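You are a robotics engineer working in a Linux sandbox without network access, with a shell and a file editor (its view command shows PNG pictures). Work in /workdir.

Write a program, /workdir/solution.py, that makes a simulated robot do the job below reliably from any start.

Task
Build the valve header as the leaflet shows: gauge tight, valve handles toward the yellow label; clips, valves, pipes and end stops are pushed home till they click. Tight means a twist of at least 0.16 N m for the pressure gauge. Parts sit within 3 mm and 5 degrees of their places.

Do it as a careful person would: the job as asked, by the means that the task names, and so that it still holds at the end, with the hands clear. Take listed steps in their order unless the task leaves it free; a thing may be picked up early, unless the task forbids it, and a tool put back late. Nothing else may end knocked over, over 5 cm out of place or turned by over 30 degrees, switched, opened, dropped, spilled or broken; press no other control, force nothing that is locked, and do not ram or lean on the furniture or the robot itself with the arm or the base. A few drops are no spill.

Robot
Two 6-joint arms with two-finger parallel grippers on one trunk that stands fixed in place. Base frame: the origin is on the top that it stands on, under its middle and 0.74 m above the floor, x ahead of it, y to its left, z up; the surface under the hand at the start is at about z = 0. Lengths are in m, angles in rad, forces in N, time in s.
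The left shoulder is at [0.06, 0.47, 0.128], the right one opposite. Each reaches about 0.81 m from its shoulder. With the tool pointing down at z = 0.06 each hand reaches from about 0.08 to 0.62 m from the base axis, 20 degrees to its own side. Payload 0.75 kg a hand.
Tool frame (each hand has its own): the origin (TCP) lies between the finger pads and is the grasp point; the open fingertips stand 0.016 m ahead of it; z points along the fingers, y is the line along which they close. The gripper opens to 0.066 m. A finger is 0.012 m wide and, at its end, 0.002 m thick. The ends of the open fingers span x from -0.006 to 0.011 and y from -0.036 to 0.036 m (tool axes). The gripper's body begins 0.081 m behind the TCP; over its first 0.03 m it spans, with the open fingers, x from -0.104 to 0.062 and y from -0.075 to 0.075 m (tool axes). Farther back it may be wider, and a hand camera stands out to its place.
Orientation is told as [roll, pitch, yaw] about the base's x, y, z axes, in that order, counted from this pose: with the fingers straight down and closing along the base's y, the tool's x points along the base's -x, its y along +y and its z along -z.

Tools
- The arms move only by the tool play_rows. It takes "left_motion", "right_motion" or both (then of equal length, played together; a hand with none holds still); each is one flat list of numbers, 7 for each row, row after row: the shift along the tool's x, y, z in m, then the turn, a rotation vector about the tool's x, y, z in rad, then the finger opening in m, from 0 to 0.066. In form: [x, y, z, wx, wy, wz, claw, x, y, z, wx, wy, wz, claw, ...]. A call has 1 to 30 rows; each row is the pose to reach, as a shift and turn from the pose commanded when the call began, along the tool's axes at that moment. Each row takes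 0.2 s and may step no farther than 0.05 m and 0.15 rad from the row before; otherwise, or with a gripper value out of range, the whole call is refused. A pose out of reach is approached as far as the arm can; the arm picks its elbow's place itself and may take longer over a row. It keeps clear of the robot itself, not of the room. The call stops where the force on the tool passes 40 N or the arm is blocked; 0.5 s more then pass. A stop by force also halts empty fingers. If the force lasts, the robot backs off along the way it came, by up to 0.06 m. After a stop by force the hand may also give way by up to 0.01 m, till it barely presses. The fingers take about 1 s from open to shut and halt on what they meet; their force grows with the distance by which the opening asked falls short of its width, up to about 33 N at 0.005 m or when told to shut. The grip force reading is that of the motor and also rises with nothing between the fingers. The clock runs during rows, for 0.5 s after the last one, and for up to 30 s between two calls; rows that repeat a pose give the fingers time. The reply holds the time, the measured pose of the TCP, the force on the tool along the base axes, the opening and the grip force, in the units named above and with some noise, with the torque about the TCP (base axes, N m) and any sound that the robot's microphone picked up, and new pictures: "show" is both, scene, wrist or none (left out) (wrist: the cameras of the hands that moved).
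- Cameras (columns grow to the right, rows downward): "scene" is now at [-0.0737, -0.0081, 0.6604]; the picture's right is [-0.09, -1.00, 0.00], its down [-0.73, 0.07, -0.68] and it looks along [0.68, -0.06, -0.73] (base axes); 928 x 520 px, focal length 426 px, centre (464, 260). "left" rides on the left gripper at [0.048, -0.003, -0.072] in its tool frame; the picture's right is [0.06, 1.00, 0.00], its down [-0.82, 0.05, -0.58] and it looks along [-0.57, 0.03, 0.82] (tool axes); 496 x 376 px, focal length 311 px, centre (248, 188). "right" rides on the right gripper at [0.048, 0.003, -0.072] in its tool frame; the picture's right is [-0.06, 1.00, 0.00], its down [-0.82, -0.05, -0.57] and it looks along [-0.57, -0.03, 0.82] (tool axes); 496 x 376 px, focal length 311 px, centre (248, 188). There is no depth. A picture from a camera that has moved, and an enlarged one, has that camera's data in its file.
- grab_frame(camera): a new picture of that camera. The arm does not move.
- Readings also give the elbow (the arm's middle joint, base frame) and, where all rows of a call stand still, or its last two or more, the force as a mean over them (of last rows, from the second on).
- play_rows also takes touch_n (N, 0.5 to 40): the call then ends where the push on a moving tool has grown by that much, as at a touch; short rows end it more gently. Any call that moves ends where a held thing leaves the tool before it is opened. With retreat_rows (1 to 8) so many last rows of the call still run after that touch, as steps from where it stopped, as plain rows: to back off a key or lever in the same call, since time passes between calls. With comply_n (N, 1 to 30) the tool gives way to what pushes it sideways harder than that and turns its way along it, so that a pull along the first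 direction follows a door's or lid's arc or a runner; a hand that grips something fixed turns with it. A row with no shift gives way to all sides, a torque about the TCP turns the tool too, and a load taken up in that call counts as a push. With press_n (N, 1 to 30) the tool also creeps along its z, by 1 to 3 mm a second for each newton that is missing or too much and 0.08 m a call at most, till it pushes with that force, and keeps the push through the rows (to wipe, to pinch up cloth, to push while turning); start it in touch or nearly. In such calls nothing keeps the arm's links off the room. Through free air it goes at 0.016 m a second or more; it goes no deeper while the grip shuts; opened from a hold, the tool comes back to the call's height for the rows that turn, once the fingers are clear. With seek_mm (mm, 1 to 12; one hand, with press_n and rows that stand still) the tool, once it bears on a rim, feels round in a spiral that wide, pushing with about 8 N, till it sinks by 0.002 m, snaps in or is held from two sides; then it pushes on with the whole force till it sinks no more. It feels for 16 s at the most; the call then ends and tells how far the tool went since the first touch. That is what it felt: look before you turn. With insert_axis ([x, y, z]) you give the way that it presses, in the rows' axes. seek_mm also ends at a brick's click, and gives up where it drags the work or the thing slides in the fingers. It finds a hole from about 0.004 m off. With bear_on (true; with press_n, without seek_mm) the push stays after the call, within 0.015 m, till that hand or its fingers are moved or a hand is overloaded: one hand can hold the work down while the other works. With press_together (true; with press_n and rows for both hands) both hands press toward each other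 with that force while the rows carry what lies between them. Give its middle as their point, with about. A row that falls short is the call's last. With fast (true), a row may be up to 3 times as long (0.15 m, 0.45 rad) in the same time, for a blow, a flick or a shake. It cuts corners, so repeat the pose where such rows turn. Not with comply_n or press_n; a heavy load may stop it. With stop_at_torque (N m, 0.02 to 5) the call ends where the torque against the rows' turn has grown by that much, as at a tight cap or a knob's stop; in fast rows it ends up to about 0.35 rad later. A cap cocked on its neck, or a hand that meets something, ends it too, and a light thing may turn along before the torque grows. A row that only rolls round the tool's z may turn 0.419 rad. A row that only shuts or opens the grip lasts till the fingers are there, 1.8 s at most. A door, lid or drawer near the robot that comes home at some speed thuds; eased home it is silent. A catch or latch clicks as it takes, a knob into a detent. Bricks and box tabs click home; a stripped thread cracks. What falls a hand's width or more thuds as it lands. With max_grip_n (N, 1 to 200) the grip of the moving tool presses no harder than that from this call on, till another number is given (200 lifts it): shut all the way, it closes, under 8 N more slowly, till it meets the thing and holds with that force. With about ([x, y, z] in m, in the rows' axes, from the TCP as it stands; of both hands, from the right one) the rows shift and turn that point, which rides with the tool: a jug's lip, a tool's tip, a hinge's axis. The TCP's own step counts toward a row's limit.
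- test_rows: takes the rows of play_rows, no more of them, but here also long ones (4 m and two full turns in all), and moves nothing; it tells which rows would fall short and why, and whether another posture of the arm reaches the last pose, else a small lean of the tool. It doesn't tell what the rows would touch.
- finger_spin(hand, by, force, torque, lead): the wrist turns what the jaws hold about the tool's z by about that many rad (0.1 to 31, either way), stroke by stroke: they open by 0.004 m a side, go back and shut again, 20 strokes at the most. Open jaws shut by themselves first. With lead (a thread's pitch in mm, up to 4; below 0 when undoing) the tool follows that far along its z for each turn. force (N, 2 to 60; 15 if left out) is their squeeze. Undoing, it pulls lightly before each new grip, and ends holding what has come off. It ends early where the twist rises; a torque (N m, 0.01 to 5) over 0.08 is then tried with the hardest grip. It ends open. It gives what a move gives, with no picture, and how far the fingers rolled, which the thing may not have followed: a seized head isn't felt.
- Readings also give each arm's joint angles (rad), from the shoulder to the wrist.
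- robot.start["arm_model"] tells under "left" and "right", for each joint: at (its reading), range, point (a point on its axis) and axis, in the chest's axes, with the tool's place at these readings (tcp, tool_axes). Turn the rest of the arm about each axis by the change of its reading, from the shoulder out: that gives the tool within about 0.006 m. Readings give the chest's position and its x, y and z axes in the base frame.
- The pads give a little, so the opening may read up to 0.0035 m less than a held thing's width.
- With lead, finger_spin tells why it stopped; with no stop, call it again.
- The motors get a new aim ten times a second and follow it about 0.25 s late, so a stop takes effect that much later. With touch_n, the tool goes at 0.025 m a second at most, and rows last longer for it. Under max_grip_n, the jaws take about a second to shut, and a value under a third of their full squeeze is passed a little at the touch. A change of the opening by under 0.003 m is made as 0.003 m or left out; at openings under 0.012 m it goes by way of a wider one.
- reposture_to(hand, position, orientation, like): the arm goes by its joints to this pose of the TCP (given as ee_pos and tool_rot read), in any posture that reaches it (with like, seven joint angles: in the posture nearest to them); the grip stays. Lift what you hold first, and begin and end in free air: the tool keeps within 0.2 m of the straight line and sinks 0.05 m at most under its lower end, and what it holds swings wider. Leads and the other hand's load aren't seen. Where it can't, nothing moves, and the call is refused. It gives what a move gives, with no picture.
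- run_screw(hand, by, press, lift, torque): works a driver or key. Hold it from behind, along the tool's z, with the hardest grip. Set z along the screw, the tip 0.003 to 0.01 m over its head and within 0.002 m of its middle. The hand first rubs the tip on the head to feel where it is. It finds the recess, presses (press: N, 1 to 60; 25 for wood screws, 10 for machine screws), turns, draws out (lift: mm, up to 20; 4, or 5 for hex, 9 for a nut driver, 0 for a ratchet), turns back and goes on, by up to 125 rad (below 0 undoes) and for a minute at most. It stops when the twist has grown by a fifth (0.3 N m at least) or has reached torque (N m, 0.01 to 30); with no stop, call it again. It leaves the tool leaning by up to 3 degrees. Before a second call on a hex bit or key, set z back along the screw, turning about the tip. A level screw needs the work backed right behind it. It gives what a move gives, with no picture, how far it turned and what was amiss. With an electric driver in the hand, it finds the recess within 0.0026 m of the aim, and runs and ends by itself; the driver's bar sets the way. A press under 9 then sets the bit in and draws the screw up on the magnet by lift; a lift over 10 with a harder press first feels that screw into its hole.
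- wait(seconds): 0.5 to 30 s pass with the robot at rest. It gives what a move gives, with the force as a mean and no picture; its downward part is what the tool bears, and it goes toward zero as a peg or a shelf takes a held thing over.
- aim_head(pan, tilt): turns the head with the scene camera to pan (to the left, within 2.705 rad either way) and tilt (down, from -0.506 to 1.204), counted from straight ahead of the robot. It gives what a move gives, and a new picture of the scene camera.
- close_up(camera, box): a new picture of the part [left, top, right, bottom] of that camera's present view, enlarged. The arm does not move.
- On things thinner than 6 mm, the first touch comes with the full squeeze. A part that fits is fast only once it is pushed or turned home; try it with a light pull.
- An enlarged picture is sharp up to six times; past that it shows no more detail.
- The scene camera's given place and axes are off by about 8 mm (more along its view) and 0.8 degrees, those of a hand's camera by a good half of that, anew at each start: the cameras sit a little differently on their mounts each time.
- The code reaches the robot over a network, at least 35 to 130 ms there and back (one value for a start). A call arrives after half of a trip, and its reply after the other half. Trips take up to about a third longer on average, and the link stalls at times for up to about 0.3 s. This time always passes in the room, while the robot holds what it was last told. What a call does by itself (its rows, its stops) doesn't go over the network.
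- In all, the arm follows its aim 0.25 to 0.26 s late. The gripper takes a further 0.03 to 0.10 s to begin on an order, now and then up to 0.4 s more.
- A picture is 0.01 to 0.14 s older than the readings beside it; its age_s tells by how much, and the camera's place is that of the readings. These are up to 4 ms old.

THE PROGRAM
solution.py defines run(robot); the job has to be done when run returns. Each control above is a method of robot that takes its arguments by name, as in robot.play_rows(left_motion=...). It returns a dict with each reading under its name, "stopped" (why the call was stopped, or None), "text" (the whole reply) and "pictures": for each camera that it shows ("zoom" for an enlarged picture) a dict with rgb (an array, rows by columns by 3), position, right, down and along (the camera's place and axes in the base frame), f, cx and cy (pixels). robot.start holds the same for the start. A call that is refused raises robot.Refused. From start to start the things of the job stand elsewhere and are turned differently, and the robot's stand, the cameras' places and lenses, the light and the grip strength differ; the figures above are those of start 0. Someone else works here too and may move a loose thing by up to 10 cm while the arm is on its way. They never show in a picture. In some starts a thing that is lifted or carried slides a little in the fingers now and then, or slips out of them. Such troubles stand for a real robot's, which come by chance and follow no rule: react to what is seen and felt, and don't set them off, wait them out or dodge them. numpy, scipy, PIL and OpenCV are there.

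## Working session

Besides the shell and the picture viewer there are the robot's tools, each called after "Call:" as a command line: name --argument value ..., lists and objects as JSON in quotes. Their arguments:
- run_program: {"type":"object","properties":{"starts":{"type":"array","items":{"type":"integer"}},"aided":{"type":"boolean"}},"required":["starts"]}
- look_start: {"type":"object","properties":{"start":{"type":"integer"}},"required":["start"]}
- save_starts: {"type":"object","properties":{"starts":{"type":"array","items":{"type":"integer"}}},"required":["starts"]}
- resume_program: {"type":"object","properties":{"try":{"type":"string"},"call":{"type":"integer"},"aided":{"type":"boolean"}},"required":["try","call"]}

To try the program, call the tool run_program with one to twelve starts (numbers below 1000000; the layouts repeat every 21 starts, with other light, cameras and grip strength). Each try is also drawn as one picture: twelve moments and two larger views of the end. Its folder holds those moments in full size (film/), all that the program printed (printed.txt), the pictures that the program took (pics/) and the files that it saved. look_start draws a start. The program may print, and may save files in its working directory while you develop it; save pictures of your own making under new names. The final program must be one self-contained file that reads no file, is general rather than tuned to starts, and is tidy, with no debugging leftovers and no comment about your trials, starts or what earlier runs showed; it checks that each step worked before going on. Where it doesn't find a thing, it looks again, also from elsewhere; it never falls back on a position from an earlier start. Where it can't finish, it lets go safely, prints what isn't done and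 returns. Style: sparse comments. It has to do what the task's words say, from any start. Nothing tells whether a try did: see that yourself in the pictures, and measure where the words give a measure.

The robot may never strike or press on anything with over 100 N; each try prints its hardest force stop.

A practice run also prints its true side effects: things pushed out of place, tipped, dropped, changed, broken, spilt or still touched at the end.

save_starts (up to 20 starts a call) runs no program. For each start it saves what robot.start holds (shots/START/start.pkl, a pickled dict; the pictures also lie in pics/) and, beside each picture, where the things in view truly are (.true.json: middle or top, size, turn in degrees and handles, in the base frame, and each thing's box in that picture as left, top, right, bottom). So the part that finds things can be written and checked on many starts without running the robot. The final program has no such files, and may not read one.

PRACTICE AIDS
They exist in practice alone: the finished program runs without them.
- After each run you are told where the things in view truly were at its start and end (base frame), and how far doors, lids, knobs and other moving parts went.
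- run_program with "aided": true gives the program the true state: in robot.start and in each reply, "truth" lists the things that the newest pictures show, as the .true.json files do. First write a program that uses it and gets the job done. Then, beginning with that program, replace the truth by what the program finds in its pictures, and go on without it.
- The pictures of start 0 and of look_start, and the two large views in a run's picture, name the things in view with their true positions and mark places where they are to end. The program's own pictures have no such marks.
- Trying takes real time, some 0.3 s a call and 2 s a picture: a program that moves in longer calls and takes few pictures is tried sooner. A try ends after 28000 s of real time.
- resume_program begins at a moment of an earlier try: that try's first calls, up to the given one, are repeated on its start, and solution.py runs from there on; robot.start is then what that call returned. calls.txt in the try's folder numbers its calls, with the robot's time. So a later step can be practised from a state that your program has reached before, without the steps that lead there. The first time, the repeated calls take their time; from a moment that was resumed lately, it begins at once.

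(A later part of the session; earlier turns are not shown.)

```bash
cd /workdir && cat src/e_bench.py src/f_hand.py
```

```text
# ---------------------------------------------------------------- the bench

TABLE = np.array([[200., -600], [720, 600]])
FOUND = .42


class Bench:
    """Where everything is, as last seen."""

    def __init__(self):
        self.board = self.mount = None
        self.clutter = []
        self.parts = make_parts()

    def __getitem__(self, name):
        return next(p for p in self.parts if p.name == name)

    def base(self):
        return None if self.board is None else BOARD.at(self.board) + MOUNT.at(self.mount)

    def shape(self, *without):
        placed = [p.shape.at(p.T) for p in self.parts if p.T is not None and p not in without]
        return join([self.base()] + self.clutter + placed)

    def ground(self, p):
        if self.board is None:
            return BOARD_TOP
        x, y, _ = apply(inv(self.board), p)
        if abs(x) < 55 and abs(y) < 170:
            return BOARD_TOP + 16
        return BOARD_TOP * (BOARD_X[0] < x < BOARD_X[1] and abs(y) < BOARD_Y)

    def straddles(self, part, T):
        """Whether a part at T hangs so far over an edge that it may have tipped."""
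        c = part.centre(T)
        return len({self.ground(c + .6 * (p - c)) for p in apply(T, part.skin[::7])}) > 1

    def settled(self, part, T, ray):
        """The pose T, slid along the line of sight till the part lies on what is under it."""
        under = self.base().only(self.base().kind == BOX).near(part.centre(T), part.radius + 40)
        step = ray / abs(ray[2])
        P = apply(T, part.skin)
        for s in np.arange(P[:, 2].min() + 1, -30, -.5):
            if under.distance(P + s * step).min(initial=9) > -1.3:
                break
        return shifted(T, (s - 1) * step)


class Search:
    """Looks for a part in one view, by the colours that the known things leave unexplained."""

    def __init__(self, view, bench, part, hidden=None, near=None):
        self.view, self.bench, self.part, self.near = view, bench, part, near
        self.known = join([bench.shape(part), hidden])
        self.cell = max(1.4, part.radius / 22)
        far = view.depth(view.on_level(view.size / 2, 20)) if near is None else max(view.depth(near), 60)
        self.scale = max(1., self.cell * view.f / far)
        size = tuple(np.round(view.size / self.scale).astype(int))
        cells = (np.dstack(np.meshgrid(*map(np.arange, size))) + .5) * self.scale
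        P = view.on_level(cells, 25)[..., :2]
        table = (view.rays(cells)[..., 2] < 0) & (P > TABLE[0] - 60).all(-1) & (P < TABLE[1] + 80).all(-1) | (near is not None)
        self.maps = {s: cv2.resize(view.stuff[s], size, interpolation=cv2.INTER_AREA) * table for s in part.stuffs}
        self.free = np.ones(size[::-1], np.float32)
        if self.known is not None:
            k = self.known
            top = k.hulls()[..., 2].max(1)
            flat = (k.stuff == WOOD) | ((top < BOARD_TOP + 18) & (k.half.max(1) > 60) & (k.half.max(1) < 200))
            self.free -= view.paint(k.only(~flat), self.scale)
            for s in self.maps:
                same = (k.stuff == s) | ((s == GREY) & (k.stuff == BLACK))
                self.maps[s] *= self.free * (1 - cv2.dilate(view.paint(k.only(same), self.scale), np.ones((3, 3))))
        self.any = np.max(list(self.maps.values()), 0)

    def seeds(self):
        view, near, blur = self.view, self.near, self.part.radius / self.cell / 2.5
        heat = np.prod([cv2.GaussianBlur(m, (0, 0), blur) for m in self.maps.values()], 0) ** (1 / len(self.maps))
        if len(self.maps) == 1:
            heat = heat - cv2.GaussianBlur(self.any, (0, 0), 2.5 * blur)
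        rows, columns = np.nonzero((heat == cv2.dilate(heat, np.ones((int(3 * blur) | 1,) * 2))) & (heat > .02))
        out = []
        for i in np.argsort(-heat[rows, columns]):
            uv = (np.array([columns[i], rows[i]]) + .5) * self.scale - .5
            p = view.on_level(uv, 25)
            if view.rays(uv)[2] < 0 and (p[:2] > TABLE[0]).all() and (p[:2] < TABLE[1] + 15).all():
                if near is None or norm((p - near)[:2]) < self.part.radius + 15:
                    out.append(uv)
        return out[:4]

    def match(self, T, reach):
        """How well the colours agree with the part at T, at the best shift within reach cells."""
        view, shape = self.view, self.part.shape.at(T)
        uv = (view.project(shape.hulls().reshape(-1, 3)) + .5) / self.scale - .5
        lo = np.maximum(np.floor(uv.min(0)) - 3, -reach).astype(int)
        hi = np.minimum(np.ceil(uv.max(0)) + 4, np.array(self.free.shape[::-1]) + reach).astype(int)
        if (hi - lo).min() < 4:
            return -1., np.zeros(2)
        grid = np.dstack(np.meshgrid(np.arange(lo[0], hi[0]), np.arange(lo[1], hi[1])))
        first, far = shape.cast(view.eye, view.eye + view.rays((grid.reshape(-1, 2) + .5) * self.scale - .5))
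        label = np.where(np.isfinite(far), shape.stuff[first], -1).reshape(grid.shape[:2])
        inside = (label >= 0) & (label < WOOD)
        rim = (cv2.dilate((label >= 0).astype(np.uint8), np.ones((7, 7))) > 0) & (label < 0)

        def total(image, template):
            window = cv2.warpAffine(image, np.c_[np.eye(2), reach - lo], tuple(hi - lo + 2 * reach), flags=cv2.INTER_NEAREST)
            return cv2.matchTemplate(window, template.astype(np.float32), cv2.TM_CCORR)

        score = sum(total(m, label == s) for s, m in self.maps.items()) - .25 * total(self.free, inside)
        shown = inside.sum() if reach else .3 * inside.sum() + .7 * total(self.free, inside)
        score = score / (shown + 1) - .6 * total(self.any, rim) / (rim.sum() + 1)
        _, best, _, at = cv2.minMaxLoc(score.astype(np.float32))
        return best, (np.array(at) - reach) * self.scale

    def placed(self, rest, uv):
        height = self.part.centre(rest)[2]
        level = self.bench.ground(self.view.on_level(uv, BOARD_TOP + height))
        return shifted(rest, self.view.on_level(uv, level + height) - height * Z)

    def polish(self, T, shift=2., spin=7.):
        """The part's pose near T, and how sure that is."""
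        part, view = self.part, self.view
        tilt = 10 if self.bench.straddles(part, T) and part.radius < 100 else 1.5
        S = leeway([shift, shift, .3], [tilt, tilt, spin])
        fit = Fit([view], part.shape, T, S, self.known, part.middle, tries=200)
        return fit.score + .6 * self.match(fit.T, 0)[0] - .002 * fit.x @ fit.x, fit.T

    def find(self, keep=2):
        step = 7.5 if self.part.radius > 100 else 15
        guesses = []
        for uv in self.seeds():
            for rest in self.part.lying(step):
                score, shift = self.match(self.placed(rest, uv), 16)
                guesses.append((score, self.placed(rest, uv + shift)))
        guesses.sort(key=lambda g: -g[0])
        chosen = []
        for score, T in guesses:
            alike = [C for C in chosen if norm(C[2, :3] - T[2, :3]) < .1]
            if score > max(.08, .55 * guesses[0][0]) and len(alike) < keep and all(unlike(self.part, T, C) > 1 for C in chosen):
                chosen.append(T)
        return max((self.polish(T, self.cell * 1.5, step / 2) for T in chosen), key=lambda f: f[0], default=(0., None))


def unlike(part, A, B):
    """How far two poses of a part differ; 1 is 10 mm or 35 degrees."""
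    turned = np.arccos(np.clip((np.einsum('ij,nij->n', A[:3, :3], (B @ part.twins)[:, :3, :3]).max() - 1) / 2, -1, 1))
    return max(norm(part.centre(A) - part.centre(B)) / 10, turned / (35 * DEG))


# ---------------------------------------------------------------- one arm

SAG = np.array([0, 45, 23, 90, 60, 0]) * 1e-3
PLAY = np.array([5, 7, 7, 2.5, 2.6, 8]) * 1e-3
RUB = np.array([0, .26, .25, 0, 0, 0])
STIFFNESS = np.array([150, 195, 215, 50, 70, 15]) * 1e3
HEAVY, LOADED_REACH = 3., 650.
MIDDLE = np.array([425., 0, 14])


class Trouble(Exception):
    """A step went wrong and has to be looked at anew."""


def park_pose(side):
    return pose([350, -540 * side, 270], DOWN)


class Hand:
    """One arm. Joint angles are as read, poses are true ones, by what the hand camera has shown."""

    def __init__(self, robot, side):
        self.robot, self.side = robot, side
        self.name = 'left' if side == LEFT else 'right'
        self.take(robot.start)
        self.aim, self.opening = self.read, OPEN
        self.lens, self.gain = lens(side), 1.
        self.trim = np.zeros((2, 6))
        self.held, self.grip, self.span, self.firm, self.load = None, None, 0., False, 0.
        self.heard, self.astray = '', False
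        # joint offsets, the bench's shift and turn, and what is left at the tool
        self.error = np.zeros(16)
        self.doubt = np.diag(np.r_[[2 * DEG] * 6, 8, 8, 5, .5 * DEG, [1] * 3, [.35 * DEG] * 3] ** 2)
        self.seen_at = self.q

    def take(self, reply):
        get = lambda key: np.array(reply[f'{self.name}_{key}'], float)
        self.read = pose(get('ee_pos') * 1e3, Rotation.from_euler('xyz', get('tool_rot')).as_matrix() @ DOWN)
        self.q = inverse(self.side, self.read)[0]
        self.width, self.force, self.torque = float(get('width')) * 1e3, get('force'), get('torque')
        self.reply = reply

    def frames(self, error):
        return shifted(turn(error[9] * Z, MIDDLE), error[6:9]), pose(error[10:13], rot(error[13:]))

    def pose(self, q=None, error=None):
        error = self.error if error is None else error
        world, tool = self.frames(error)
        return world @ forward(self.side, (self.q if q is None else q) + error[:6]) @ tool

    def solve(self, T):
        """Joint angles for tool poses, and the room that is left to the limits (below 0 is out of reach)."""
        world, tool = self.frames(self.error)
        q, short = inverse(self.side, inv(world) @ T @ inv(tool))
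        q = q - self.error[:6]
        q[..., 3::2] = (q[..., 3::2] + PI) % (2 * PI) - PI
        return q, np.minimum(q - LOW, HIGH - q).min(-1) - short / 100

    def points(self, q, opening):
        return apply(self.frames(self.error)[0], arm_points(self.side, q + self.error[:6], opening))

    def shape(self, T=None):
        T = self.pose() if T is None else T
        _, wrist, elbow = links(self.side, self.q + self.error[:6])
        arm = [rod(32, -20, norm(b - a), BLACK, a, unit(b - a)) for a, b in ((wrist, elbow), (elbow, shoulder(self.side)))]
        return (finger_shape(self.width) + GRIPPER).at(T) + Shape(arm)

    def slope(self, q):
        T = self.pose(q)
        return np.array([np.r_[gap(T, self.pose(q, self.error + e))] for e in 1e-5 * np.eye(16)]).T * 1e5

    def leeway(self):
        """How far the tool may be from where it is thought to be, after the way since the last look."""
        fade = np.exp(-norm(self.q - self.seen_at) / 1.5)
        self.seen_at = self.q
        self.error[10:] *= fade
        keep = np.r_[np.ones(10), np.full(6, fade)]
        self.doubt = self.doubt * np.outer(keep, keep) + np.diag((1 - keep ** 2) * np.r_[np.zeros(10), [1] * 3, [.35 * DEG] * 3] ** 2)
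        H = self.slope(self.q)
        return np.linalg.cholesky(H @ self.doubt @ H.T + np.diag([.5] * 3 + [.2 * DEG] * 3) ** 2)

    def correct(self, T, cov):
        for _ in range(2):
            H = self.slope(self.q)
            K = self.doubt @ H.T @ np.linalg.inv(H @ self.doubt @ H.T + cov)
            if _ == 0:
                before = self.error
            self.error = before + K @ (np.r_[gap(self.pose(), T)] + H @ (self.error - before))
        self.doubt = self.doubt - K @ H @ self.doubt

    def command(self, q, way, force):
        """What to ask of the soft joints so that they come to q, going this way and exerting this force."""
        T = forward(self.side, q[:, None] + 1e-4 * np.eye(7, 6, -1))
        tip, body = T[..., :3, 3], T[..., 2, 3] - 100 * T[..., 2, 2]
        lever = (body[:, :1] - body[:, 1:]) * 10
        torque = np.einsum('nji,ni->nj', (tip[:, 1:] - tip[:, :1]) * 1e4, np.broadcast_to(force + self.load * Z, (len(q), 3)))
        trim = self.trim.mean(0) + way * (self.trim[1] - self.trim[0]) / 2
        twist = torque / STIFFNESS - SAG * lever
        return q + twist + way * (PLAY + RUB * np.abs(twist)) + trim

    def send(self, aims, opening=None, **options):
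        """Plays commanded poses; tells why the robot stopped, if it did."""
        self.opening = self.opening if opening is None else float(np.clip(opening, 0, OPEN))
        rows, last = [], self.aim
        for T in aims:
            v, w = gap(last, T)
            n = int(max(norm(v) / 48, norm(w) / .145)) + 1
            rows += [blend(last, T, i / n) for i in range(1, n)] + [T]
            last = T
        for i in range(0, len(rows), 30):
            steps = [inv(self.aim) @ T for T in rows[i:i + 30]]
            motion = [float(v) for D in steps for v in (*D[:3, 3] / 1e3, *rotvec(D), self.opening / 1e3)]
            reply = self.robot.play_rows(**{self.name + '_motion': motion}, **options)
            self.take(reply)
            self.heard += str(reply.get('heard', ''))
            self.aim = rows[i:i + 30][-1]
            why = reply['stopped'] or next((key for key in reply if 'out of reach' in key), None)
            if why:
                if 'left the tool' in why:
                    self.lose()
                self.aim, self.astray = self.pushing(0), True
                return why

    def follow(self, path, opening=None, learn=True, **options):
        """Goes along joint angles and leaves the joints at rest in the middle of their friction."""
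        path = np.array(path)
        steps = np.diff(np.vstack([self.q, path]), axis=0)
        way = np.zeros_like(steps)
        for i, step in enumerate(steps):
            way[i] = np.where(np.abs(step) > 2e-4, np.sign(step), way[i - 1])
        moved = np.abs(path - self.q).max(0) > 4e-4
        way *= moved
        self.trim *= np.exp(-np.abs(steps).sum(0).max() / 2)
        rows = np.vstack([path, path[-1], path[-1]]), np.vstack([way, way[-1], 0 * way[-1]])
        why = self.send(forward(self.side, self.command(*rows, np.zeros(3))), opening, **options)
        if why:
            raise Trouble(why)
        if learn:
            miss = np.clip(path[-1] - self.q, -.012, .012) * moved
            self.trim += miss * np.where(way[-1] == np.array([[-1], [1]]), .6, .3)

    def straight(self, T, step=25., start=None):
        start = self.pose() if start is None else start
        v, w = gap(start, T)
        n = int(max(norm(v) / step, norm(w) * 250 / step)) + 1
        q, room = self.solve(np.array([blend(start, T, (i + 1) / n) for i in range(n)]))
        if room.min() < -.05 or np.abs(np.diff(np.vstack([self.solve(start)[0], q]), axis=0)).max() > 1:
            raise Trouble('out of reach')
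        return q

    def slide(self, T, step=25., **options):
        self.follow(self.straight(T, step), **options)

    def reach(self, T, step, within=1.5):
        """Slides to a pose, and once more if the joints came to rest beside it."""
        for _ in range(2):
            self.slide(T, step)
            if norm((T - self.pose())[:3, 3]) < within:
                break

    def pushing(self, force):
        """The command with which the arm, where it stands, pushes straight down with a force."""
        lever = jacobian(self.side, self.q)[2]
        way = -np.sign(lever * force) * (np.abs(lever) > 30)
        return forward(self.side, self.command(self.q[None], way, -force * Z)[0])

    def bear(self, force):
        return self.send([self.pushing(force)] * 2)

    def seek(self, force, radius):
        """Feels for the mouth below and sinks into it."""
        if not self.send([self.aim] * 2, press_n=force, seek_mm=radius, insert_axis=list(self.aim[:3, :3].T @ -Z)):
            self.aim, self.astray = self.pushing(force), True

    def lift(self, height):
        T = shifted(self.pose(), height * Z)
        for _ in range(3):
            self.slide(T, 8)
            if self.pose()[2, 3] > T[2, 3] - 5:
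                return
        raise Trouble('the load does not come up')

    def jaws(self, opening, **options):
        why = self.send([self.aim] * 2, opening, **options)
        if why:
            raise Trouble(why)

    def parked(self):
        return norm((self.pose() - park_pose(self.side))[:3, 3]) < 60

    def lose(self):
        if self.held is not None:
            self.held.T = None
        self.held, self.load = None, 0.

    def rest_at(self, q):
        """Goes to joint angles that lie in free air, which also makes sure of the commanded pose."""
        self.trim[:] = 0
        q = self.command(q[None], 0, 0)[0]
        self.aim, self.astray = forward(self.side, q), False
        turns = Rotation.from_matrix(self.aim[:3, :3] @ DOWN).as_euler('xyz')
        self.take(self.robot.reposture_to(hand=self.name, position=list(self.aim[:3, 3] / 1e3), orientation=list(turns),
                                          like=list(np.insert(q, 2, 0))))

    def view(self, around=None, radius=0):
        """A picture by the hand camera, enlarged on a ball if one is given."""
        if around is None:
            picture = self.robot.grab_frame(camera=self.name)['pictures'][self.name]
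        else:
            picture = enlarge(self.robot, self.name, self.pose() @ self.lens, self.wide, around, radius, 3)
        view = View(picture, self.gain)
        self.q = inverse(self.side, view.told @ inv(lens(self.side)))[0]
        view.T = self.pose() @ self.lens
        return view


def enlarge(robot, camera, T, wide, around, radius, most):
    L = apply(inv(T), around)
    centre = wide.centre + wide.f * L[:2] / L[2]
    half = wide.size / 2 * np.clip(2 * radius * wide.f / L[2] / wide.size[1], 1 / most, 1)
    centre = np.clip(centre, half, wide.size - half)
    return robot.close_up(camera=camera, box=[int(round(v)) for v in np.r_[centre - half, centre + half]])['pictures']['zoom']
```

```bash
cd /workdir && cat src/g_plan.py
```

```text
# ---------------------------------------------------------------- grips and plans

PAD, TIP = np.array([3., 0, 7]), np.array([3., 0, 15])
BACK, SPARE = 55., 12.
REGRIP = 6.


class Grips:
    """Tool poses in a part's axes, as kinds by twins, with their widths and costs; firm ones will do to fit it."""

    def __init__(self, part):
        rows = []
        for centre, across, width, cost, firm in self.pinches(part):
            base = frame(-Z if abs(across[2]) < .9 else X, np.cross(across, -Z if abs(across[2]) < .9 else X))
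            for pitch in np.arange(-180, 180, 7.5 if part.kind == 'valve' else 11.25):
                for flip in (0, PI)[:1 if part.round and abs(across[2]) < .9 else 2]:
                    R = base @ rot(pitch * DEG * Y) @ rot(flip * Z)
                    rows.append((pose(centre - R @ PAD, R), width, cost, firm))
        T, self.width, self.cost, self.firm = (np.array(a) for a in zip(*rows))
        free = np.ones(len(T), bool)
        for back in (0, 8, 18, 32):
            P = hand_points(T @ pose(-back * Z), np.minimum(self.width + SPARE, OPEN))
            free &= (part.shape.distance(P.reshape(-1, 3)).min(0).reshape(len(T), -1) - HAND[:, 4] - WARY[:len(HAND)] / 2).min(1) > .3
        faces = np.array([(x, s, 15 - b, .1 * b + 1.3) for b in (-2, 2, 6, 12, 20, 30) for s in (-1, 1)
                          for x in np.linspace(-3.5 - .36 * b, 9.5 + .25 * b, 5)])
        P = np.tile(faces[:, :3], (len(T), 1, 1))
        P[..., 1] *= self.width[:, None] / 2 + faces[:, 3]
        P = P @ np.swapaxes(T[:, :3, :3], 1, 2) + T[:, None, :3, 3]
        free &= part.shape.distance(P.reshape(-1, 3)).min(0).reshape(len(T), -1).min(1) > 0
        self.width, self.cost, self.firm = self.width[free], self.cost[free], self.firm[free]
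        self.T = part.twins @ T[free, None]

    @staticmethod
    def pinches(part):
        p = lambda *v: np.array(v, float)
        if part.kind == 'header':
            yield from ((p(0, y, 1), X, 25.4, 0, True) for y in (-5,))
            yield from ((p(0, -23, 27.5), heading(a * DEG), 15.8, 3, True) for a in range(0, 180, 15))
        elif part.kind == 'clip':
            yield p(0, 0, 12), X, 45, 0, True
            yield from ((p(0, 0, 15), heading(a * DEG), 20, 1.5, False) for a in (90,))
        elif part.kind == 'gauge':
            yield p(.8, 0, 45), Y, 50, 0, True
            yield p(.8, 0, 50), X, 22.5, 0, True
            yield from ((p(.8, 0, 45), rot(a * DEG * X) @ Y, 50, 1, False) for a in (-40, -20, 20, 40))
        elif part.kind == 'valve':
            yield from ((p(0, 0, 31) + 6.6 * heading(a * DEG), heading(a * DEG), 37.3, 0, True) for a in (-16.3, 0, 16.3))
            yield from ((p(0, 0, z), Y, 23, .5, True) for z in (24, 38))
            yield p(0, 0, 31), Z, 62, 4, False
        elif part.kind == 'pipe':
            yield from ((p(0, 0, z), Y, 16, cost, True) for z, cost in ((55, 0), (70, .3)))
        else:
            yield p(0, 0, 12.5), Y, 24, 0, True
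            yield p(0, 0, 11), Z, 22, 2, False


def clearance(obstacles, P, radii, reach=25.):
    """Least gap between balls (poses by balls by 3) and the obstacles or the table, for each pose."""
    least = np.minimum(P[..., 2] - radii, reach)
    lo, hi = obstacles.hulls().min(1), obstacles.hulls().max(1)
    flat, r = P.reshape(-1, 3), np.broadcast_to(radii, P.shape[:-1]).ravel()
    least = least.ravel()
    pad = (r + reach)[:, None]
    upper, lower = flat + pad, flat - pad
    for k in np.flatnonzero((lo < upper.max(0)).all(1) & (hi > lower.min(0)).all(1)):
        i = np.flatnonzero(upper[:, 1] > lo[k, 1])
        i = i[(lower[i] < hi[k]).all(1) & (upper[i] > lo[k]).all(1)]
        if len(i):
            least[i] = np.minimum(least[i], obstacles.only([k]).distance(flat[i])[0] - r[i])
    return least.reshape(P.shape[:-1]).min(-1)


def lift_of(part):
    return {'header': 36., 'pipe': 28., 'valve': 28.}.get(part.kind, 22.)


class Planner:
    """Finds the grips, and the places to put a part down between them, that bring it to a goal."""

    def __init__(self, bench, hands, part, goals, extra=(), avoid=()):
        self.bench, self.hands, self.part, self.avoid = bench, hands, part, avoid
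        self.obstacles = bench.shape(part)
        self.grips = part.grips = getattr(part, 'grips', None) or Grips(part)
        self.goals, self.extra = goals, list(extra)
        self.finish = np.min([self.table(T, True) for T in goals], 0) + np.where(self.grips.firm, 0, np.inf)
        self.places = None

    def rate(self, hand, tools, widths, exact, level=0., first=False, look=False):
        """Cost of holding the part, and of coming and going, with each of these tool poses."""
        cost = np.full(len(tools), np.inf)
        i = np.flatnonzero(tools[:, 2, 2] < .3)
        poses = np.array([tools[i], tools[i] @ pose(-BACK * Z), pose(lift_of(self.part) * Z) @ tools[i]])
        q, room = hand.solve(poses)
        room = np.where(np.abs(q - q[0]).max((0, 2)) < 1, room.min(0), -1)
        if self.part.weight > HEAVY:
            room = np.minimum(room, (LOADED_REACH + 80 * first - stretch(hand.side, tools[i, :3, 3])) / 250)
            room = np.minimum(room, q[::2, :, 2].min(0) - BENT + .3 * first)
        keep = np.flatnonzero(room > 0)
        opening = np.minimum(widths[i[keep]] + SPARE, OPEN)
        gaps = (hand_points(poses[0, keep], opening)[..., 2] - (RADII + WARY)[:len(HAND)]).min(1, initial=99) - level
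        keep, opening, gaps = keep[gaps > 0], opening[gaps > 0], gaps[gaps > 0]
        if exact and len(keep):
            path = np.array([q[0, keep] + s * (q[n, keep] - q[0, keep]) for n, s in ((1, 0), (1, .2), (1, .5), (1, 1), (2, 1))])
            gaps = clearance(self.obstacles, hand.points(path, opening), RADII + WARY, 6).min(0)
        i, room, lean = i[keep], room[keep], np.arccos(-tools[i[keep], 2, 2])
        cost[i] = np.where(gaps > 0, 2 * ramp(gaps, 3, 0) + 3 * ramp(room, .3, 0) ** 2 + .7 * lean ** 2, np.inf)
        if look:
            cost += 4 * ramp(tools[:, 2, :3] @ hand.lens[:3, 2], -.65, -.1)
        return cost

    def costs(self, hand, T, exact, first=False, look=True):
        g = self.grips
        level = 0 if exact else apply(T, self.part.skin)[:, 2].min()
        return self.rate(hand, (T @ g.T).reshape(-1, 4, 4), np.repeat(g.width, g.T.shape[1]), exact, level, first, look).reshape(g.T.shape[:2])

    def table(self, T, exact, look=False):
        return np.array([self.costs(hand, T, exact, False, look).min(1) for hand in self.hands])

    def free_places(self):
        bench, part = self.bench, self.part
        tall = self.obstacles.only(self.obstacles.hulls()[..., 2].max(1) > BOARD_TOP + 3)
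        spots = np.array([(x, y, 0.) for x in np.arange(300, 601, 20) for y in np.arange(-480, 481, 20)])
        spots[:, 2] = [bench.ground(p) for p in spots]
        margin = min(part.radius, 40) + 22
        level = [all(bench.ground(p + margin * heading(a)) == p[2] for a in np.arange(8) * PI / 4) for p in spots]
        space = tall.distance(spots + 12 * Z).min(0)
        merit = np.where(level & (space > margin - 5) & (spots[:, 2] <= BOARD_TOP), np.minimum(space, 75), -np.inf)
        merit -= ramp(np.hypot(spots[:, 0] - 60, np.abs(spots[:, 1]) - 470), 480, 720) * 25
        if part.T is not None:
            merit -= np.linalg.norm(spots - part.centre(), axis=1) / 40
        out = list(self.extra)
        for _ in range(7):
            best = spots[merit.argmax()]
            if merit.max() == -np.inf:
                break
            merit[np.linalg.norm(spots - best, axis=1) < 110] = -np.inf
            for rest in part.lying(15 if part.kind in ('valve', 'header') else 30, True):
                T = shifted(rest, best)
                P = apply(T, part.skin[::3])
                if self.stays(rest) and tall.distance(P).min() > 8 and not bench.straddles(part, T):
                    out.append(T)
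        return out

    def stays(self, rest):
        upright = rest[2, 2] > .9
        return {'header': upright, 'pipe': False}.get(self.part.kind, True)

    def survey_places(self):
        if self.places is None:
            self.places = self.free_places()
            self.exact = np.zeros(len(self.places), bool)
            self.tables = np.array([self.table(T, False) for T in self.places]).reshape(-1, *self.finish.shape)
            rolls = [self.part.round and abs(T[2, 2]) < .5 or self.part.kind in ('valve', 'gauge') and abs(T[2, 2]) > .9 for T in self.places]
            self.toll = REGRIP + 1.5 * np.array(rolls)

    def onward(self):
        """The cost from each place on, and from each grip on."""
        held = self.finish + self.grips.cost
        lying = np.full(len(self.places), np.inf)
        for _ in range(3 * bool(self.places)):
            lying = (self.tables + held).min((1, 2)) + self.toll
            held = np.minimum(self.finish, (self.tables + lying[:, None, None]).min(0)) + self.grips.cost
        return lying, held

    def confirmed(self, place, lying, held):
        """Checks the places of the best plan from this place on for obstacles; true if all had been checked."""
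        for _ in range(4):
            if not self.exact[place]:
                self.tables[place], self.exact[place] = self.table(self.places[place], True), True
                return False
            h, c = np.unravel_index((self.tables[place] + held).argmin(), held.shape)
            via = self.tables[:, h, c] + lying
            if self.finish[h, c] <= via.min():
                break
            place = via.argmin()
        return True

    def pick(self):
        """The hand, the tool's pose in the part's axes and the width for the next grip."""
        g, part = self.grips, self.part
        first = np.array([self.costs(hand, part.T, True, True) for hand in self.hands])
        for side, T in self.avoid:
            D = np.linalg.norm((part.T @ g.T - T)[..., :3, :3], axis=(-1, -2))
            first[[hand.side for hand in self.hands].index(side)] += 2.5 * np.exp(-(D / .5) ** 2)
        held = self.finish + g.cost
        if (first.min(2) + held).min() > REGRIP + 1:
            self.survey_places()
            while self.places:
                lying, held = self.onward()
                h, c = np.unravel_index((first.min(2) + held).argmin(), held.shape)
                via = self.tables[:, h, c] + lying
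                if self.finish[h, c] <= via.min() or self.confirmed(via.argmin(), lying, held):
                    break
        total = first + held[..., None]
        h, c, t = np.unravel_index(total.argmin(), total.shape)
        self.total = total.min()
        if not np.isfinite(self.total):
            raise Trouble(f'no grip brings the {part.name} to its place')
        return self.hands[h], g.T[c, t], g.width[c], g.firm[c]

    def put(self, hand, firm):
        """Where to take the held part, as which twin, and whether that is a goal."""
        def best(T, exact):
            poses = T @ self.part.twins
            level = 0 if exact else apply(T, self.part.skin)[:, 2].min()
            cost = self.rate(hand, poses @ hand.grip, np.full(len(poses), hand.width), exact, level)
            cost += .1 * np.abs(hand.solve(poses @ hand.grip)[0] - hand.q).max(1)
            return cost.min(), T, self.part.twins[cost.argmin()]

        cost, *goal = min((best(T, True) for T in self.goals), key=lambda b: b[0])
        cost += 0 if firm else np.inf
        if cost > REGRIP + 2:
            self.survey_places()
            found = [best(T, False) for T in self.places]
            checked = set()
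            while self.places:
                lying, held = self.onward()
                via = np.array([f[0] for f in found]) + lying
                i = int(via.argmin())
                if not via[i] < cost:
                    break
                if i not in checked:
                    found[i] = best(self.places[i], True)
                    checked.add(i)
                elif self.confirmed(i, lying, held):
                    return *found[i][1:], False
        if not np.isfinite(cost):
            raise Trouble(f'no way on with the {self.part.name} as it is held')
        return *goal, True


def route(hand, goal, obstacles, opening):
    """Joint angles along a free way to the goal, arched as high as it needs to be."""
    def gaps(path):
        least = clearance(obstacles, hand.points(path, opening), RADII + WARY)
        if hand.held is None:
            return least
        T = hand.pose(path) @ inv(hand.grip)
        P = hand.held.skin[::3] @ np.swapaxes(T[:, :3, :3], 1, 2) + T[:, None, :3, 3]
        return np.minimum(least, clearance(obstacles, P, 1.))

    def spaced(corners, step):
        fine = np.concatenate([np.linspace(a, b, 40, endpoint=False) for a, b in zip(corners, corners[1:])] + [corners[-1:]])
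        P = hand.points(fine, opening)[:, [0, len(HAND) - 4, len(HAND) - 1]]
        way = np.r_[0, np.cumsum(np.linalg.norm(np.diff(P, axis=0), axis=-1).max(1) + 1e-6)]
        at = np.linspace(0, way[-1], int(way[-1] / step) + 2)
        return np.array([np.interp(at, way, joint) for joint in fine.T]).T, np.minimum(at, way[-1] - at)

    def raised(q, by):
        for inward in (0, .3, .7, 1.2):
            T = hand.pose(q)
            up, room = hand.solve(shifted(T, by * (Z + inward * unit((shoulder(hand.side) - T[:3, 3]) * [1, 1, 0]))))
            if room > 0 and np.abs(up - q).max() < 1.2 and up[2] > (BENT if hand.load > HEAVY else min(q[2] - .05, .8)):
                return up
        return q - np.array([0, by / 500, 0, 0, 0, 0])

    start = hand.q
    heights = [hand.pose(q)[2, 3] for q in (start, goal)]
    ways = [[start, goal]]
    for top in np.arange(min(heights) + 30, 380, 35):
        a, b = (raised(q, max(top - z, 15)) for q, z in zip((start, goal), heights))
        ways += [[start, a, b, goal], [start, a, (a + b) / 2 - [0, .25, 0, 0, 0, 0], b, goal]]
    for _ in range(40):
        a, b = (raised(q, RNG.uniform(20, 200)) for q in (start, goal))
        ways.append([start, a, np.clip((a + b) / 2 + RNG.normal(size=6) * [.3, .25, .25, .5, .4, .8], LOW + .45 * np.eye(6)[2], HIGH), b, goal])
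    ends = np.minimum(gaps(np.array([start, goal])).min(), 6) - 3
    best = -np.inf, None
    for corners in ways:
        path, far = spaced(corners, 12)
        margin = (gaps(path) - np.minimum(ends + far / 5, 16)).min()
        best = max(best, (margin, corners), key=lambda b: b[0])
        if margin > 0:
            break
    if best[0] < -8:
        raise Trouble('no free way')
    path, _ = spaced(best[1], 8)
    at, i = [], 0
    while i < len(path) - 1:
        i += int(np.clip(1 + min(i, len(path) - 1 - i) / 2.5, 1, 5 if hand.held is None else 4))
        at.append(min(i, len(path) - 1))
    return path[at]
```

```bash
cd /workdir && cat src/h_eyes.py src/i_job.py
```

```text
# ---------------------------------------------------------------- looking

class Eyes:
    """Keeps the bench and the hands' true poses up to date from pictures."""

    def __init__(self, robot, bench, hands):
        self.robot, self.bench, self.hands = robot, bench, hands
        self.gain, self.fix = 1., np.eye(4)

    def arms(self):
        return join([hand.shape() for hand in self.hands])

    def scene(self, around, radius):
        view = View(enlarge(self.robot, 'scene', self.wide.T, self.wide, around, radius, 6), self.gain)
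        view.T = self.fix @ view.told
        return view

    def tiles(self):
        return [self.scene(np.array([450., y, 20]), 165) for y in (230, -230)]

    def find_bench(self):
        """Finds the mount and what stands about, and by them how the scene camera sits."""
        bench, mount = self.bench, Part('mount', MOUNT, (0, 0, 16), (Z,))
        mount.stuffs = [WHITE]
        for pan, tilt in ((0, .85), (0, .8), (.08, .9), (-.08, .85)):
            picture = self.robot.aim_head(pan=pan, tilt=tilt)['pictures']['scene']
            self.wide, self.fix = View(picture), np.eye(4)
            self.gain = white_balance(self.scene(MIDDLE, 120).raw)
            self.wide, tiles = View(picture, self.gain), self.tiles()
            score, T = Search(self.wide, Bench(), mount).find()
            if T is not None:
                T = pose([T[0, 3], T[1, 3], BOARD_TOP], frame(Z, T[:3, 0] * np.sign(T[0, 0])))
                fit = Fit([self.wide], BOARD + MOUNT, T, leeway(8, 1.5))
                fit = Fit(tiles, BOARD + MOUNT, fit.T, leeway(3, .3))
                if fit.score > .25:
                    break
        else:
            raise Trouble('the mount is not to be seen')
        bench.board = bench.mount = pose([*fit.T[:2, 3], BOARD_TOP], frame(Z, fit.T[:3, 0]))
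        self.fix = bench.board @ inv(fit.T)
        for view in tiles + [self.wide]:
            view.T = self.fix @ view.told
        stands = [Fit([self.wide], LEAFLET, pose([x, y, 0]), leeway([12, 12, .5], [.1, .1, 3]), tries=200)
                  for x in (165, 195) for y in range(-120, 181, 25)]
        bench.clutter = [LEAFLET.at(max(stands, key=lambda f: f.score).T)]
        score, T = Search(self.wide, bench, Part('tray', TRAY, (0, 0, 13), (Z,))).find()
        if score > .25:
            bench.clutter.append(TRAY.at(T))
        self.survey(tiles)

    def spot(self, view, part, hidden, T=None, enough=.75):
        """Looks for a part in a view, first where it is thought to be."""
        search = Search(view, self.bench, part, hidden, None if T is None else part.centre(T))
        found = (0., None) if T is None else search.polish(T, 3)
        if found[0] < enough:
            score, A = search.find()
            if score > found[0] + .12 * (T is not None and A is not None and unlike(part, A, T) > 1):
                return score, A
        return found

    def ends(self, view, part, T, hidden):
        """The pose T as the twin nearest to the known one; a valve's ends are told by its collars and handle."""
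        twins = [np.eye(4), UPEND[part.kind]] if part.kind == 'valve' else part.twins
        if part.T is None:
            part.lead = 0.
        else:
            twins = [A @ B for A in twins for B in (np.eye(4), UPEND['pipe'])] if part.kind == 'pipe' else twins
            T = max(T @ np.array(twins), key=lambda A: np.trace(A[:3, :3].T @ part.T[:3, :3]))
        if part.kind != 'valve':
            return T
        others = self.bench.shape(part).near(part.centre(T), 90) + hidden
        S = leeway([1, 1, .3], [1.5, 1.5, 2])
        fits = [Fit([view], part.shape, T @ A, S, others, part.middle, tries=150) for A in twins]
        lead = part.lead + fits[0].score - fits[1].score
        part.lead = abs(lead)
        return fits[lead < 0].T

    def note(self, part, T, eye):
        part.T = T if part.kind == 'pipe' and T[2, 2] > .9 else self.bench.settled(part, T, part.centre(T) - eye)

    def in_holder(self, part):
        return self.bench.board @ pose([HOLDER_X[part.colour], 235, 0])

    def survey(self, tiles=None):
        """Looks for all loose parts with the scene camera."""
        tiles, hidden = tiles or self.tiles(), self.arms()
        loose = [p for p in self.bench.parts if not p.home and all(hand.held is not p for hand in self.hands)]
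        lost = []
        for part in loose:
            T = self.in_holder(part) if part.T is None and part.kind == 'pipe' else part.T
            if T is None:
                lost.append(part)
                continue
            view = min(tiles, key=lambda v: norm(v.project(part.centre(T)) - v.size / 2))
            score, T = Search(view, self.bench, part, hidden).polish(T)
            if score < FOUND:
                part.T = None
                lost.append(part)
            elif part.T is None:
                part.T = T
        for part in lost:
            found = sorted((self.spot(view, part, hidden) for view in tiles), key=lambda f: -f[0])
            for score, T in found:
                if score > .2 and self.inspect(part, T):
                    break

    def inspect(self, part, T):
        """A close look with the scene camera at where a part may be."""
        view = self.scene(part.centre(T), part.radius + 25)
        search = Search(view, self.bench, part, self.arms(), part.centre(T))
        score, T = max(search.polish(T, 3), search.find(), key=lambda f: f[0])
        if score > FOUND:
            self.note(part, self.ends(view, part, T, self.arms()), view.eye)
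        return score > FOUND

    def carried(self, hand):
        shape = finger_shape(hand.width).at(hand.pose())
        return shape + (hand.held and hand.held.shape.at(hand.pose() @ inv(hand.grip)))

    def locate(self, hand, view=None, without=None):
        """Corrects the hand's pose by what its camera shows of the bench."""
        view = view or hand.view()
        T, S = hand.pose(), hand.leeway()
        view.T = T @ hand.lens
        world = self.bench.shape(hand.held, without).near(T[:3, 3], 450)
        rough = np.abs(S[:3]).max() > 4
        fits = [Fit([view], world, np.eye(4), S, self.carried(hand), T[:3, 3], tries=1200 if rough else 400) for _ in range(1 + 2 * rough)]
        fit = max(fits, key=lambda f: f.score)
        if fit.score > .2 and fit.count > 40:
            hand.correct(inv(fit.T) @ T, 4 * fit.cov + np.diag([.3] * 3 + [.1 * DEG] * 3) ** 2)
            view.T = hand.pose() @ hand.lens
        return view

    def calibrate(self, hand, shots):
        """From pictures with joint angles and openings: how the camera sits on the hand, then the arm's errors."""
        hand.gain = white_balance(np.concatenate([picture['rgb'] for picture, _, _ in shots]))
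        views = [View(picture, hand.gain) for picture, _, _ in shots]
        T, S = np.eye(4), leeway(4, .3)
        for view, (_, _, width) in zip(views, shots):
            view.T = lens(hand.side)
            fit = Fit([view], finger_shape(width, False), T, S)
            if fit.score > .25:
                T, S = fit.T, np.linalg.cholesky(2 * fit.cov)
        hand.lens, hand.wide = inv(T) @ lens(hand.side), views[0]
        now = hand.q, hand.width
        for view, (_, hand.q, hand.width) in zip(views, shots):
            self.locate(hand, view)
        hand.q, hand.width = now

    def refit_grip(self, hand, view, wide=1.):
        """Finds how the held part sits in the fingers."""
        part, T = hand.held, hand.pose()
        others = finger_shape(hand.width).at(T) + GRIPPER.at(T) + self.bench.shape(part).near(T[:3, 3], 120)
        fits = []
        for factor in (wide, 2, 3.5):
            S = leeway(np.array([2.5, .6, 2.5]) * factor, np.array([2.5, 7, 2.5]) * factor, T)
            fits.append(Fit([view], part.shape, T @ inv(hand.grip), S, others, apply(hand.grip, PAD)))
            if fits[-1].score > .3:
                break
        fit = max(fits, key=lambda f: f.score - .02 * fits.index(f))
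        if fit.score > .22:
            hand.grip = inv(fit.T) @ T
        return fit

    def check_grip(self, hand):
        part = hand.held
        return self.refit_grip(hand, hand.view(part.centre(hand.pose() @ inv(hand.grip)), part.radius + 8)).score

    def held_pose(self, hand, spot, reach):
        """The held part's pose against what lies within reach of a spot, seen from the hand, then from the head."""
        part = hand.held
        target = self.bench.shape(part).near(spot, reach + 30)
        target = target.only(target.stuff != WOOD)
        near = hand.view(spot + 6 * Z, max(reach, 45))
        tool = hand.pose()
        grip = self.refit_grip(hand, near, .5)
        T = tool @ inv(hand.grip)
        aim = Fit([near], target, np.eye(4), leeway(1.2, .3), self.carried(hand), spot, tries=250)
        cov = moved_cov(grip.cov, spot - grip.about) * 2 + np.diag([.3] * 3 + [.2 * DEG] * 3) ** 2
        if aim.score > .2:
            T, tool, cov = inv(aim.T) @ T, inv(aim.T) @ tool, cov + 2 * aim.cov
        else:
            cov = cov + aim.S @ aim.S.T
        far = self.scene(spot + 15 * Z, reach + 20)
        arms = hand.other.shape() + hand.shape(tool)
        sight = Fit([far], target, np.eye(4), leeway(1.5, .1), arms + part.shape.at(T), spot, tries=250)
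        if sight.score > .2:
            far.T = inv(sight.T) @ far.T
            fit = Fit([far], part.shape, T, np.linalg.cholesky(cov), arms + target, apply(inv(T), spot), tries=250)
            if fit.score > .2:
                T = fit.T
        return T, grip.score


# ---------------------------------------------------------------- the job

ORDER = ['header', 'first clip', 'second clip', 'gauge', 'blue valve', 'white valve', 'red valve',
         'red pipe', 'white pipe', 'blue pipe', 'red stop', 'white stop', 'blue stop']
SEAT = {'header': 43.5, 'clip': 44.5, 'gauge': 14., 'valve': 16., 'pipe': 46., 'stop': 69.}
DEPTH = {'header': 26., 'clip': 7.5, 'gauge': 11., 'valve': 17., 'pipe': 16., 'stop': 16.}
HOVER = 6.


class Job:
    def __init__(self, robot):
        self.robot, self.bench = robot, Bench()
        self.hands = [Hand(robot, side) for side in (LEFT, RIGHT)]
        self.hands[0].other, self.hands[1].other = self.hands[::-1]
        self.eyes = Eyes(robot, self.bench, self.hands)
        self.failed = []

    def travel(self, hand, T, opening=None):
        q, room = hand.solve(T)
        if room < -.05:
            raise Trouble('out of reach')
        obstacles = self.bench.shape(hand.held) + hand.other.shape()
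        hand.follow(route(hand, q, obstacles, hand.width if opening is None else opening), opening)

    def park(self, hand):
        if not hand.parked():
            self.travel(hand, park_pose(hand.side))

    def prepare(self):
        for hand in self.hands:
            hand.rest_at(inverse(hand.side, park_pose(hand.side))[0])
        self.eyes.find_bench()
        middle = self.bench.mount[:3, 3]
        for hand in self.hands:
            shots, s = [], hand.side
            for at, lean, yaw, opening in (((-60, -120, 200), (0, 0), 0, OPEN), ((-10, -40, 170), (.1, .5), .9, 44),
                                           ((0, -130, 150), (.4, .4), -.3, 28)):
                R = frame([lean[0], lean[1] * s, -1], -heading(yaw * s))
                self.travel(hand, pose(middle + np.array(at) * [1, s, 1], R), opening)
                shots.append((self.robot.grab_frame(camera=hand.name)['pictures'][hand.name], hand.q, hand.width))
            self.eyes.calibrate(hand, shots)
            self.park(hand)

    def goals(self, part):
        bench = self.bench
        if part.kind == 'header':
            return [bench.mount @ pose(SEAT['header'] * Z)]
        if part.kind == 'clip':
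            places = [bench.mount @ pose([0, y, SEAT['clip']]) for y in (-SADDLE_Y, SADDLE_Y)]
            return [T for T in places if not any(p.kind == 'clip' and p.home and norm((p.T - T)[:3, 3]) < 20 for p in bench.parts)]
        header = bench['header'].T
        if part.kind == 'gauge':
            return [header @ pose([0, STUD_Y, SEAT['gauge']], rot(a * DEG * Z)) for a in range(0, 360, 15)]
        kinds = ['valve', 'pipe', 'stop']
        return [header @ pose([0, SPIGOT_Y[part.colour], sum(SEAT[k] for k in kinds[:kinds.index(part.kind) + 1])])]

    def planner(self, part):
        goals = self.goals(part)
        return Planner(self.bench, self.hands, part, goals, [goals[0] @ FLIP] * (part.kind == 'header'), self.failed)

    def pick(self, part):
        """Takes the part with the grip that the plan for it begins with."""
        hand, G, width, hand.firm = self.planner(part).pick()
        self.park(hand.other)
        self.failed.append((hand.side, part.T @ G))
        self.grasp(hand, part, G, width)
        if part.weight > HEAVY:
            self.draw_near(hand)
        hand.load = part.weight
        hand.lift(lift_of(part))
        self.check_hold(hand)
        self.failed.pop()
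        return hand

    def grasp(self, hand, part, G, width):
        eyes = self.eyes
        self.travel(hand, part.T @ G @ pose(-BACK * Z), min(width + SPARE, OPEN))
        for back in (BACK, 22):
            if back < BACK:
                hand.slide(part.T @ G @ pose(-back * Z), 15)
            eyes.locate(hand, without=part)
            view = hand.view(part.centre(), part.radius + 12)
            score, T = eyes.spot(view, part, eyes.carried(hand), part.T, .75 if back == BACK else .35)
            if score < .25:
                raise Trouble(f'the {part.name} is not to be seen')
            before, part.T = part.T, eyes.ends(view, part, T, eyes.carried(hand))
            if unlike(part, before, part.T) > 1:
                raise Trouble(f'the {part.name} does not lie as thought')
        hand.reach(part.T @ G, 8, 2)
        hand.jaws(0)
        if abs(hand.width + 1.2 - width) > 3.5:
            raise Trouble(f'the grip on the {part.name} missed')
        hand.held, hand.grip, hand.span = part, inv(part.T) @ hand.pose(), hand.width
        hand.grip = hand.grip @ pose((inv(hand.grip) @ G)[1, 3] * Y)

    def check_hold(self, hand):
        if hand.width < hand.span - 8:
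            hand.lose()
        if hand.held is None:
            raise Trouble('it slipped out of the fingers')
        self.eyes.check_grip(hand)

    def draw_near(self, hand):
        """Slides a heavy part toward the shoulder, as far as is free: the stretched arm cannot lift it."""
        part, T = hand.held, hand.pose()
        near = self.bench.shape(part)
        near = near.only(near.hulls()[..., 2].max(1) > self.bench.ground(part.centre()) + 2)
        best, skin = T, apply(part.T, part.skin[::2])
        for a in np.arange(0, 2 * PI, PI / 12):
            for far in range(5, 80, 5):
                to = shifted(T, far * heading(a))
                if stretch(hand.side, to[:3, 3]) > stretch(hand.side, T[:3, 3]) - .6 * far:
                    break
                q = hand.solve(to)[0]
                if near.distance(skin + far * heading(a)).min() < 7 or clearance(near, hand.points(q[None], hand.width), RADII + WARY)[0] < 0:
                    break
                best = min(best, to, key=lambda A: max(stretch(hand.side, A[:3, 3]), LOADED_REACH) + .1 * norm((A - T)[:3, 3]))
        if best is not T:
            hand.slide(best, 6)
            part.T = hand.pose() @ inv(hand.grip)

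    def release(self, hand):
        part = hand.held
        part.T = hand.pose() @ inv(hand.grip)
        hand.held, hand.load = None, 0.
        hand.jaws(min(hand.width + SPARE + 1.5, OPEN))
        self.withdraw(hand)

    def withdraw(self, hand):
        hand.slide(hand.pose() @ pose(-BACK * Z), 10)
        if hand.astray:
            hand.rest_at(hand.q)

    def bring_over(self, hand, T):
        self.travel(hand, T @ hand.grip)
        self.check_hold(hand)
        self.eyes.locate(hand)

    def put_down(self, hand, T):
        self.bring_over(hand, shifted(T, lift_of(hand.held) * Z))
        hand.slide(shifted(T, 6 * Z) @ hand.grip, 10)
        hand.slide(shifted(T, -3 * Z) @ hand.grip, 1.5, learn=False)
        hand.bear(0)
        self.release(hand)

    def align(self, hand, goal, height):
        """Brings the held part to a height over its goal; returns the tool's pose for the goal."""
        part = hand.held
        want = shifted(goal, height * Z)
        tool = want @ hand.grip
        for _ in range(3):
            hand.slide(tool, 6)
            T, _ = self.eyes.held_pose(hand, want[:3, 3], 150 if part.kind == 'header' else 35)
            if part.round:
                want = pose(want[:3, 3], frame(want[:3, 2], T[:3, 0]))
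            v, w = gap(T, want)
            tool = want @ inv(T) @ hand.pose()
            if norm(v[:2]) < 1.3 and abs(v[2]) < 3 and norm(w) < 1.5 * DEG:
                break
        return shifted(tool, -height * Z)

    def enter(self, hand, goal):
        """Lowers the held part into its seat, feeling for it if it lands on the rim; returns the tool's pose there."""
        depth = DEPTH[hand.held.kind]
        self.bring_over(hand, shifted(goal, (depth + HOVER + 10) * Z))
        for _ in range(3):
            tool = self.align(hand, goal, depth + HOVER)
            height = lambda: (hand.pose() - tool)[2, 3]
            hand.slide(shifted(tool, (depth + 3) * Z), 1.5)
            hand.slide(shifted(tool, (depth - 9) * Z), 1.5, learn=False)
            if height() > depth - 4:
                hand.seek(8, 4)
            if height() < depth - 3:
                hand.slide(shifted(hand.pose(), -(height() + 1) * Z), 2.5, learn=False)
                if height() < 6:
                    return tool
            hand.slide(shifted(hand.pose(), (depth + HOVER + 4 - height()) * Z), 4)
            self.check_hold(hand)
        raise Trouble('it does not go in')

    def push(self, hand, lowest):
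        """Pushes down ever harder till something snaps, or till the tool has sunk too far."""
        force = 7.
        for reading in (23, 30, 34, 37, 42, None):
            if 'snap' in hand.heard or hand.pose()[2, 3] < lowest or hand.bear(force) or reading is None:
                break
            force += np.clip((reading - hand.force[2]) / 1.45, 1.5, 10)
        hand.bear(0)
        return 'snap' in hand.heard

    def press(self, hand, part):
        """Presses a part home with the tips of the shut fingers."""
        top = apply(part.T, part.skin)[:, 2].max()
        tip = np.r_[part.T[:2, 3], top]
        turns = [rot(lean * DEG * heading(a)) @ rot(yaw * Z) @ DOWN for lean in (0, 10, 20)
                 for a in np.arange(0, 2 * PI, PI / 4 if lean else 7) for yaw in np.arange(0, 2 * PI, PI / 6)]
        tools = np.array([pose(tip - R @ TIP, R) for R in turns])
        cost = self.planner(part).rate(hand, tools, np.full(len(tools), -SPARE), True, look=True) + 8 * (1 + tools[:, 2, 2])
        if not np.isfinite(cost.min()):
            return False
        tool = tools[cost.argmin()]
        self.travel(hand, shifted(tool, 22 * Z), 0)
        self.eyes.locate(hand)
        hand.reach(shifted(tool, 5 * Z), 5)
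        hand.slide(shifted(tool, -5 * Z), 1.5, learn=False)
        done = self.push(hand, tool[2, 3] - 16)
        self.withdraw(hand)
        return done

    def fit_part(self, hand, goal):
        part = hand.held
        hand.heard, hand.firm = '', False
        tool = self.enter(hand, goal)
        done = part.kind in ('header', 'gauge') or self.push(hand, tool[2, 3] - 4)
        self.release(hand)
        part.T = goal
        part.home = done or self.press(hand, part)
        if not part.home:
            part.T, part.lead = goal @ UPEND.get(part.kind, np.eye(4)), .3
            raise Trouble('it does not snap home')

    def advance(self, part):
        """Takes the part one step on: to its place, or to where it can be taken anew."""
        hand = next((h for h in self.hands if h.held is part), None)
        if hand is None:
            if part.T is None:
                self.search(part)
            hand = self.pick(part)
        T, twin, final = self.planner(part).put(hand, hand.firm)
        hand.grip = twin @ hand.grip
        (self.fit_part if final else self.put_down)(hand, T)

    def search(self, part):
        """Looks for a part that the head does not see with the hand cameras."""
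        for hand, (x, y) in itertools.product(self.hands, ((380, 380), (480, 260), (480, 60), (370, 120))):
            self.park(hand.other)
            self.travel(hand, pose([x, -y * hand.side, 260], frame([.45, .25 * hand.side * (y < 300), -1], -X)), OPEN)
            view = self.eyes.locate(hand)
            score, T = self.eyes.spot(view, part, self.eyes.carried(hand))
            if score > .2:
                view = hand.view(part.centre(T), part.radius + 20)
                score, T = self.eyes.spot(view, part, self.eyes.carried(hand), T)
            if score > FOUND:
                return self.eyes.note(part, self.eyes.ends(view, part, T, self.eyes.carried(hand)), view.eye)
        raise Trouble(f'the {part.name} is not to be found')

    def clear(self):
        """Takes the empty hands out of the way and looks at the bench."""
        for hand in self.hands:
            if hand.held is None:
                self.park(hand)
        self.eyes.survey()

    def recover(self, part):
        for hand in self.hands:
            if hand.width < hand.span - 8:
                hand.lose()
            if hand.held is not None:
                hand.slide(shifted(hand.pose(), 25 * Z), 5)
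                return
            if not hand.parked():
                hand.jaws(hand.width + SPARE)
                self.withdraw(hand)
        self.clear()
        if part.T is not None and not self.eyes.inspect(part, part.T):
            part.T = None

    def install(self, part):
        self.failed, faults = [], 0
        for _ in range(20):
            try:
                if faults:
                    faults = 0
                    self.recover(part)
                self.advance(part)
            except Trouble as why:
                print(f'{part.name}: {why}')
                faults += 1
            if part.home:
                return self.clear()
        raise Trouble(f'the {part.name} could not be fitted')
```

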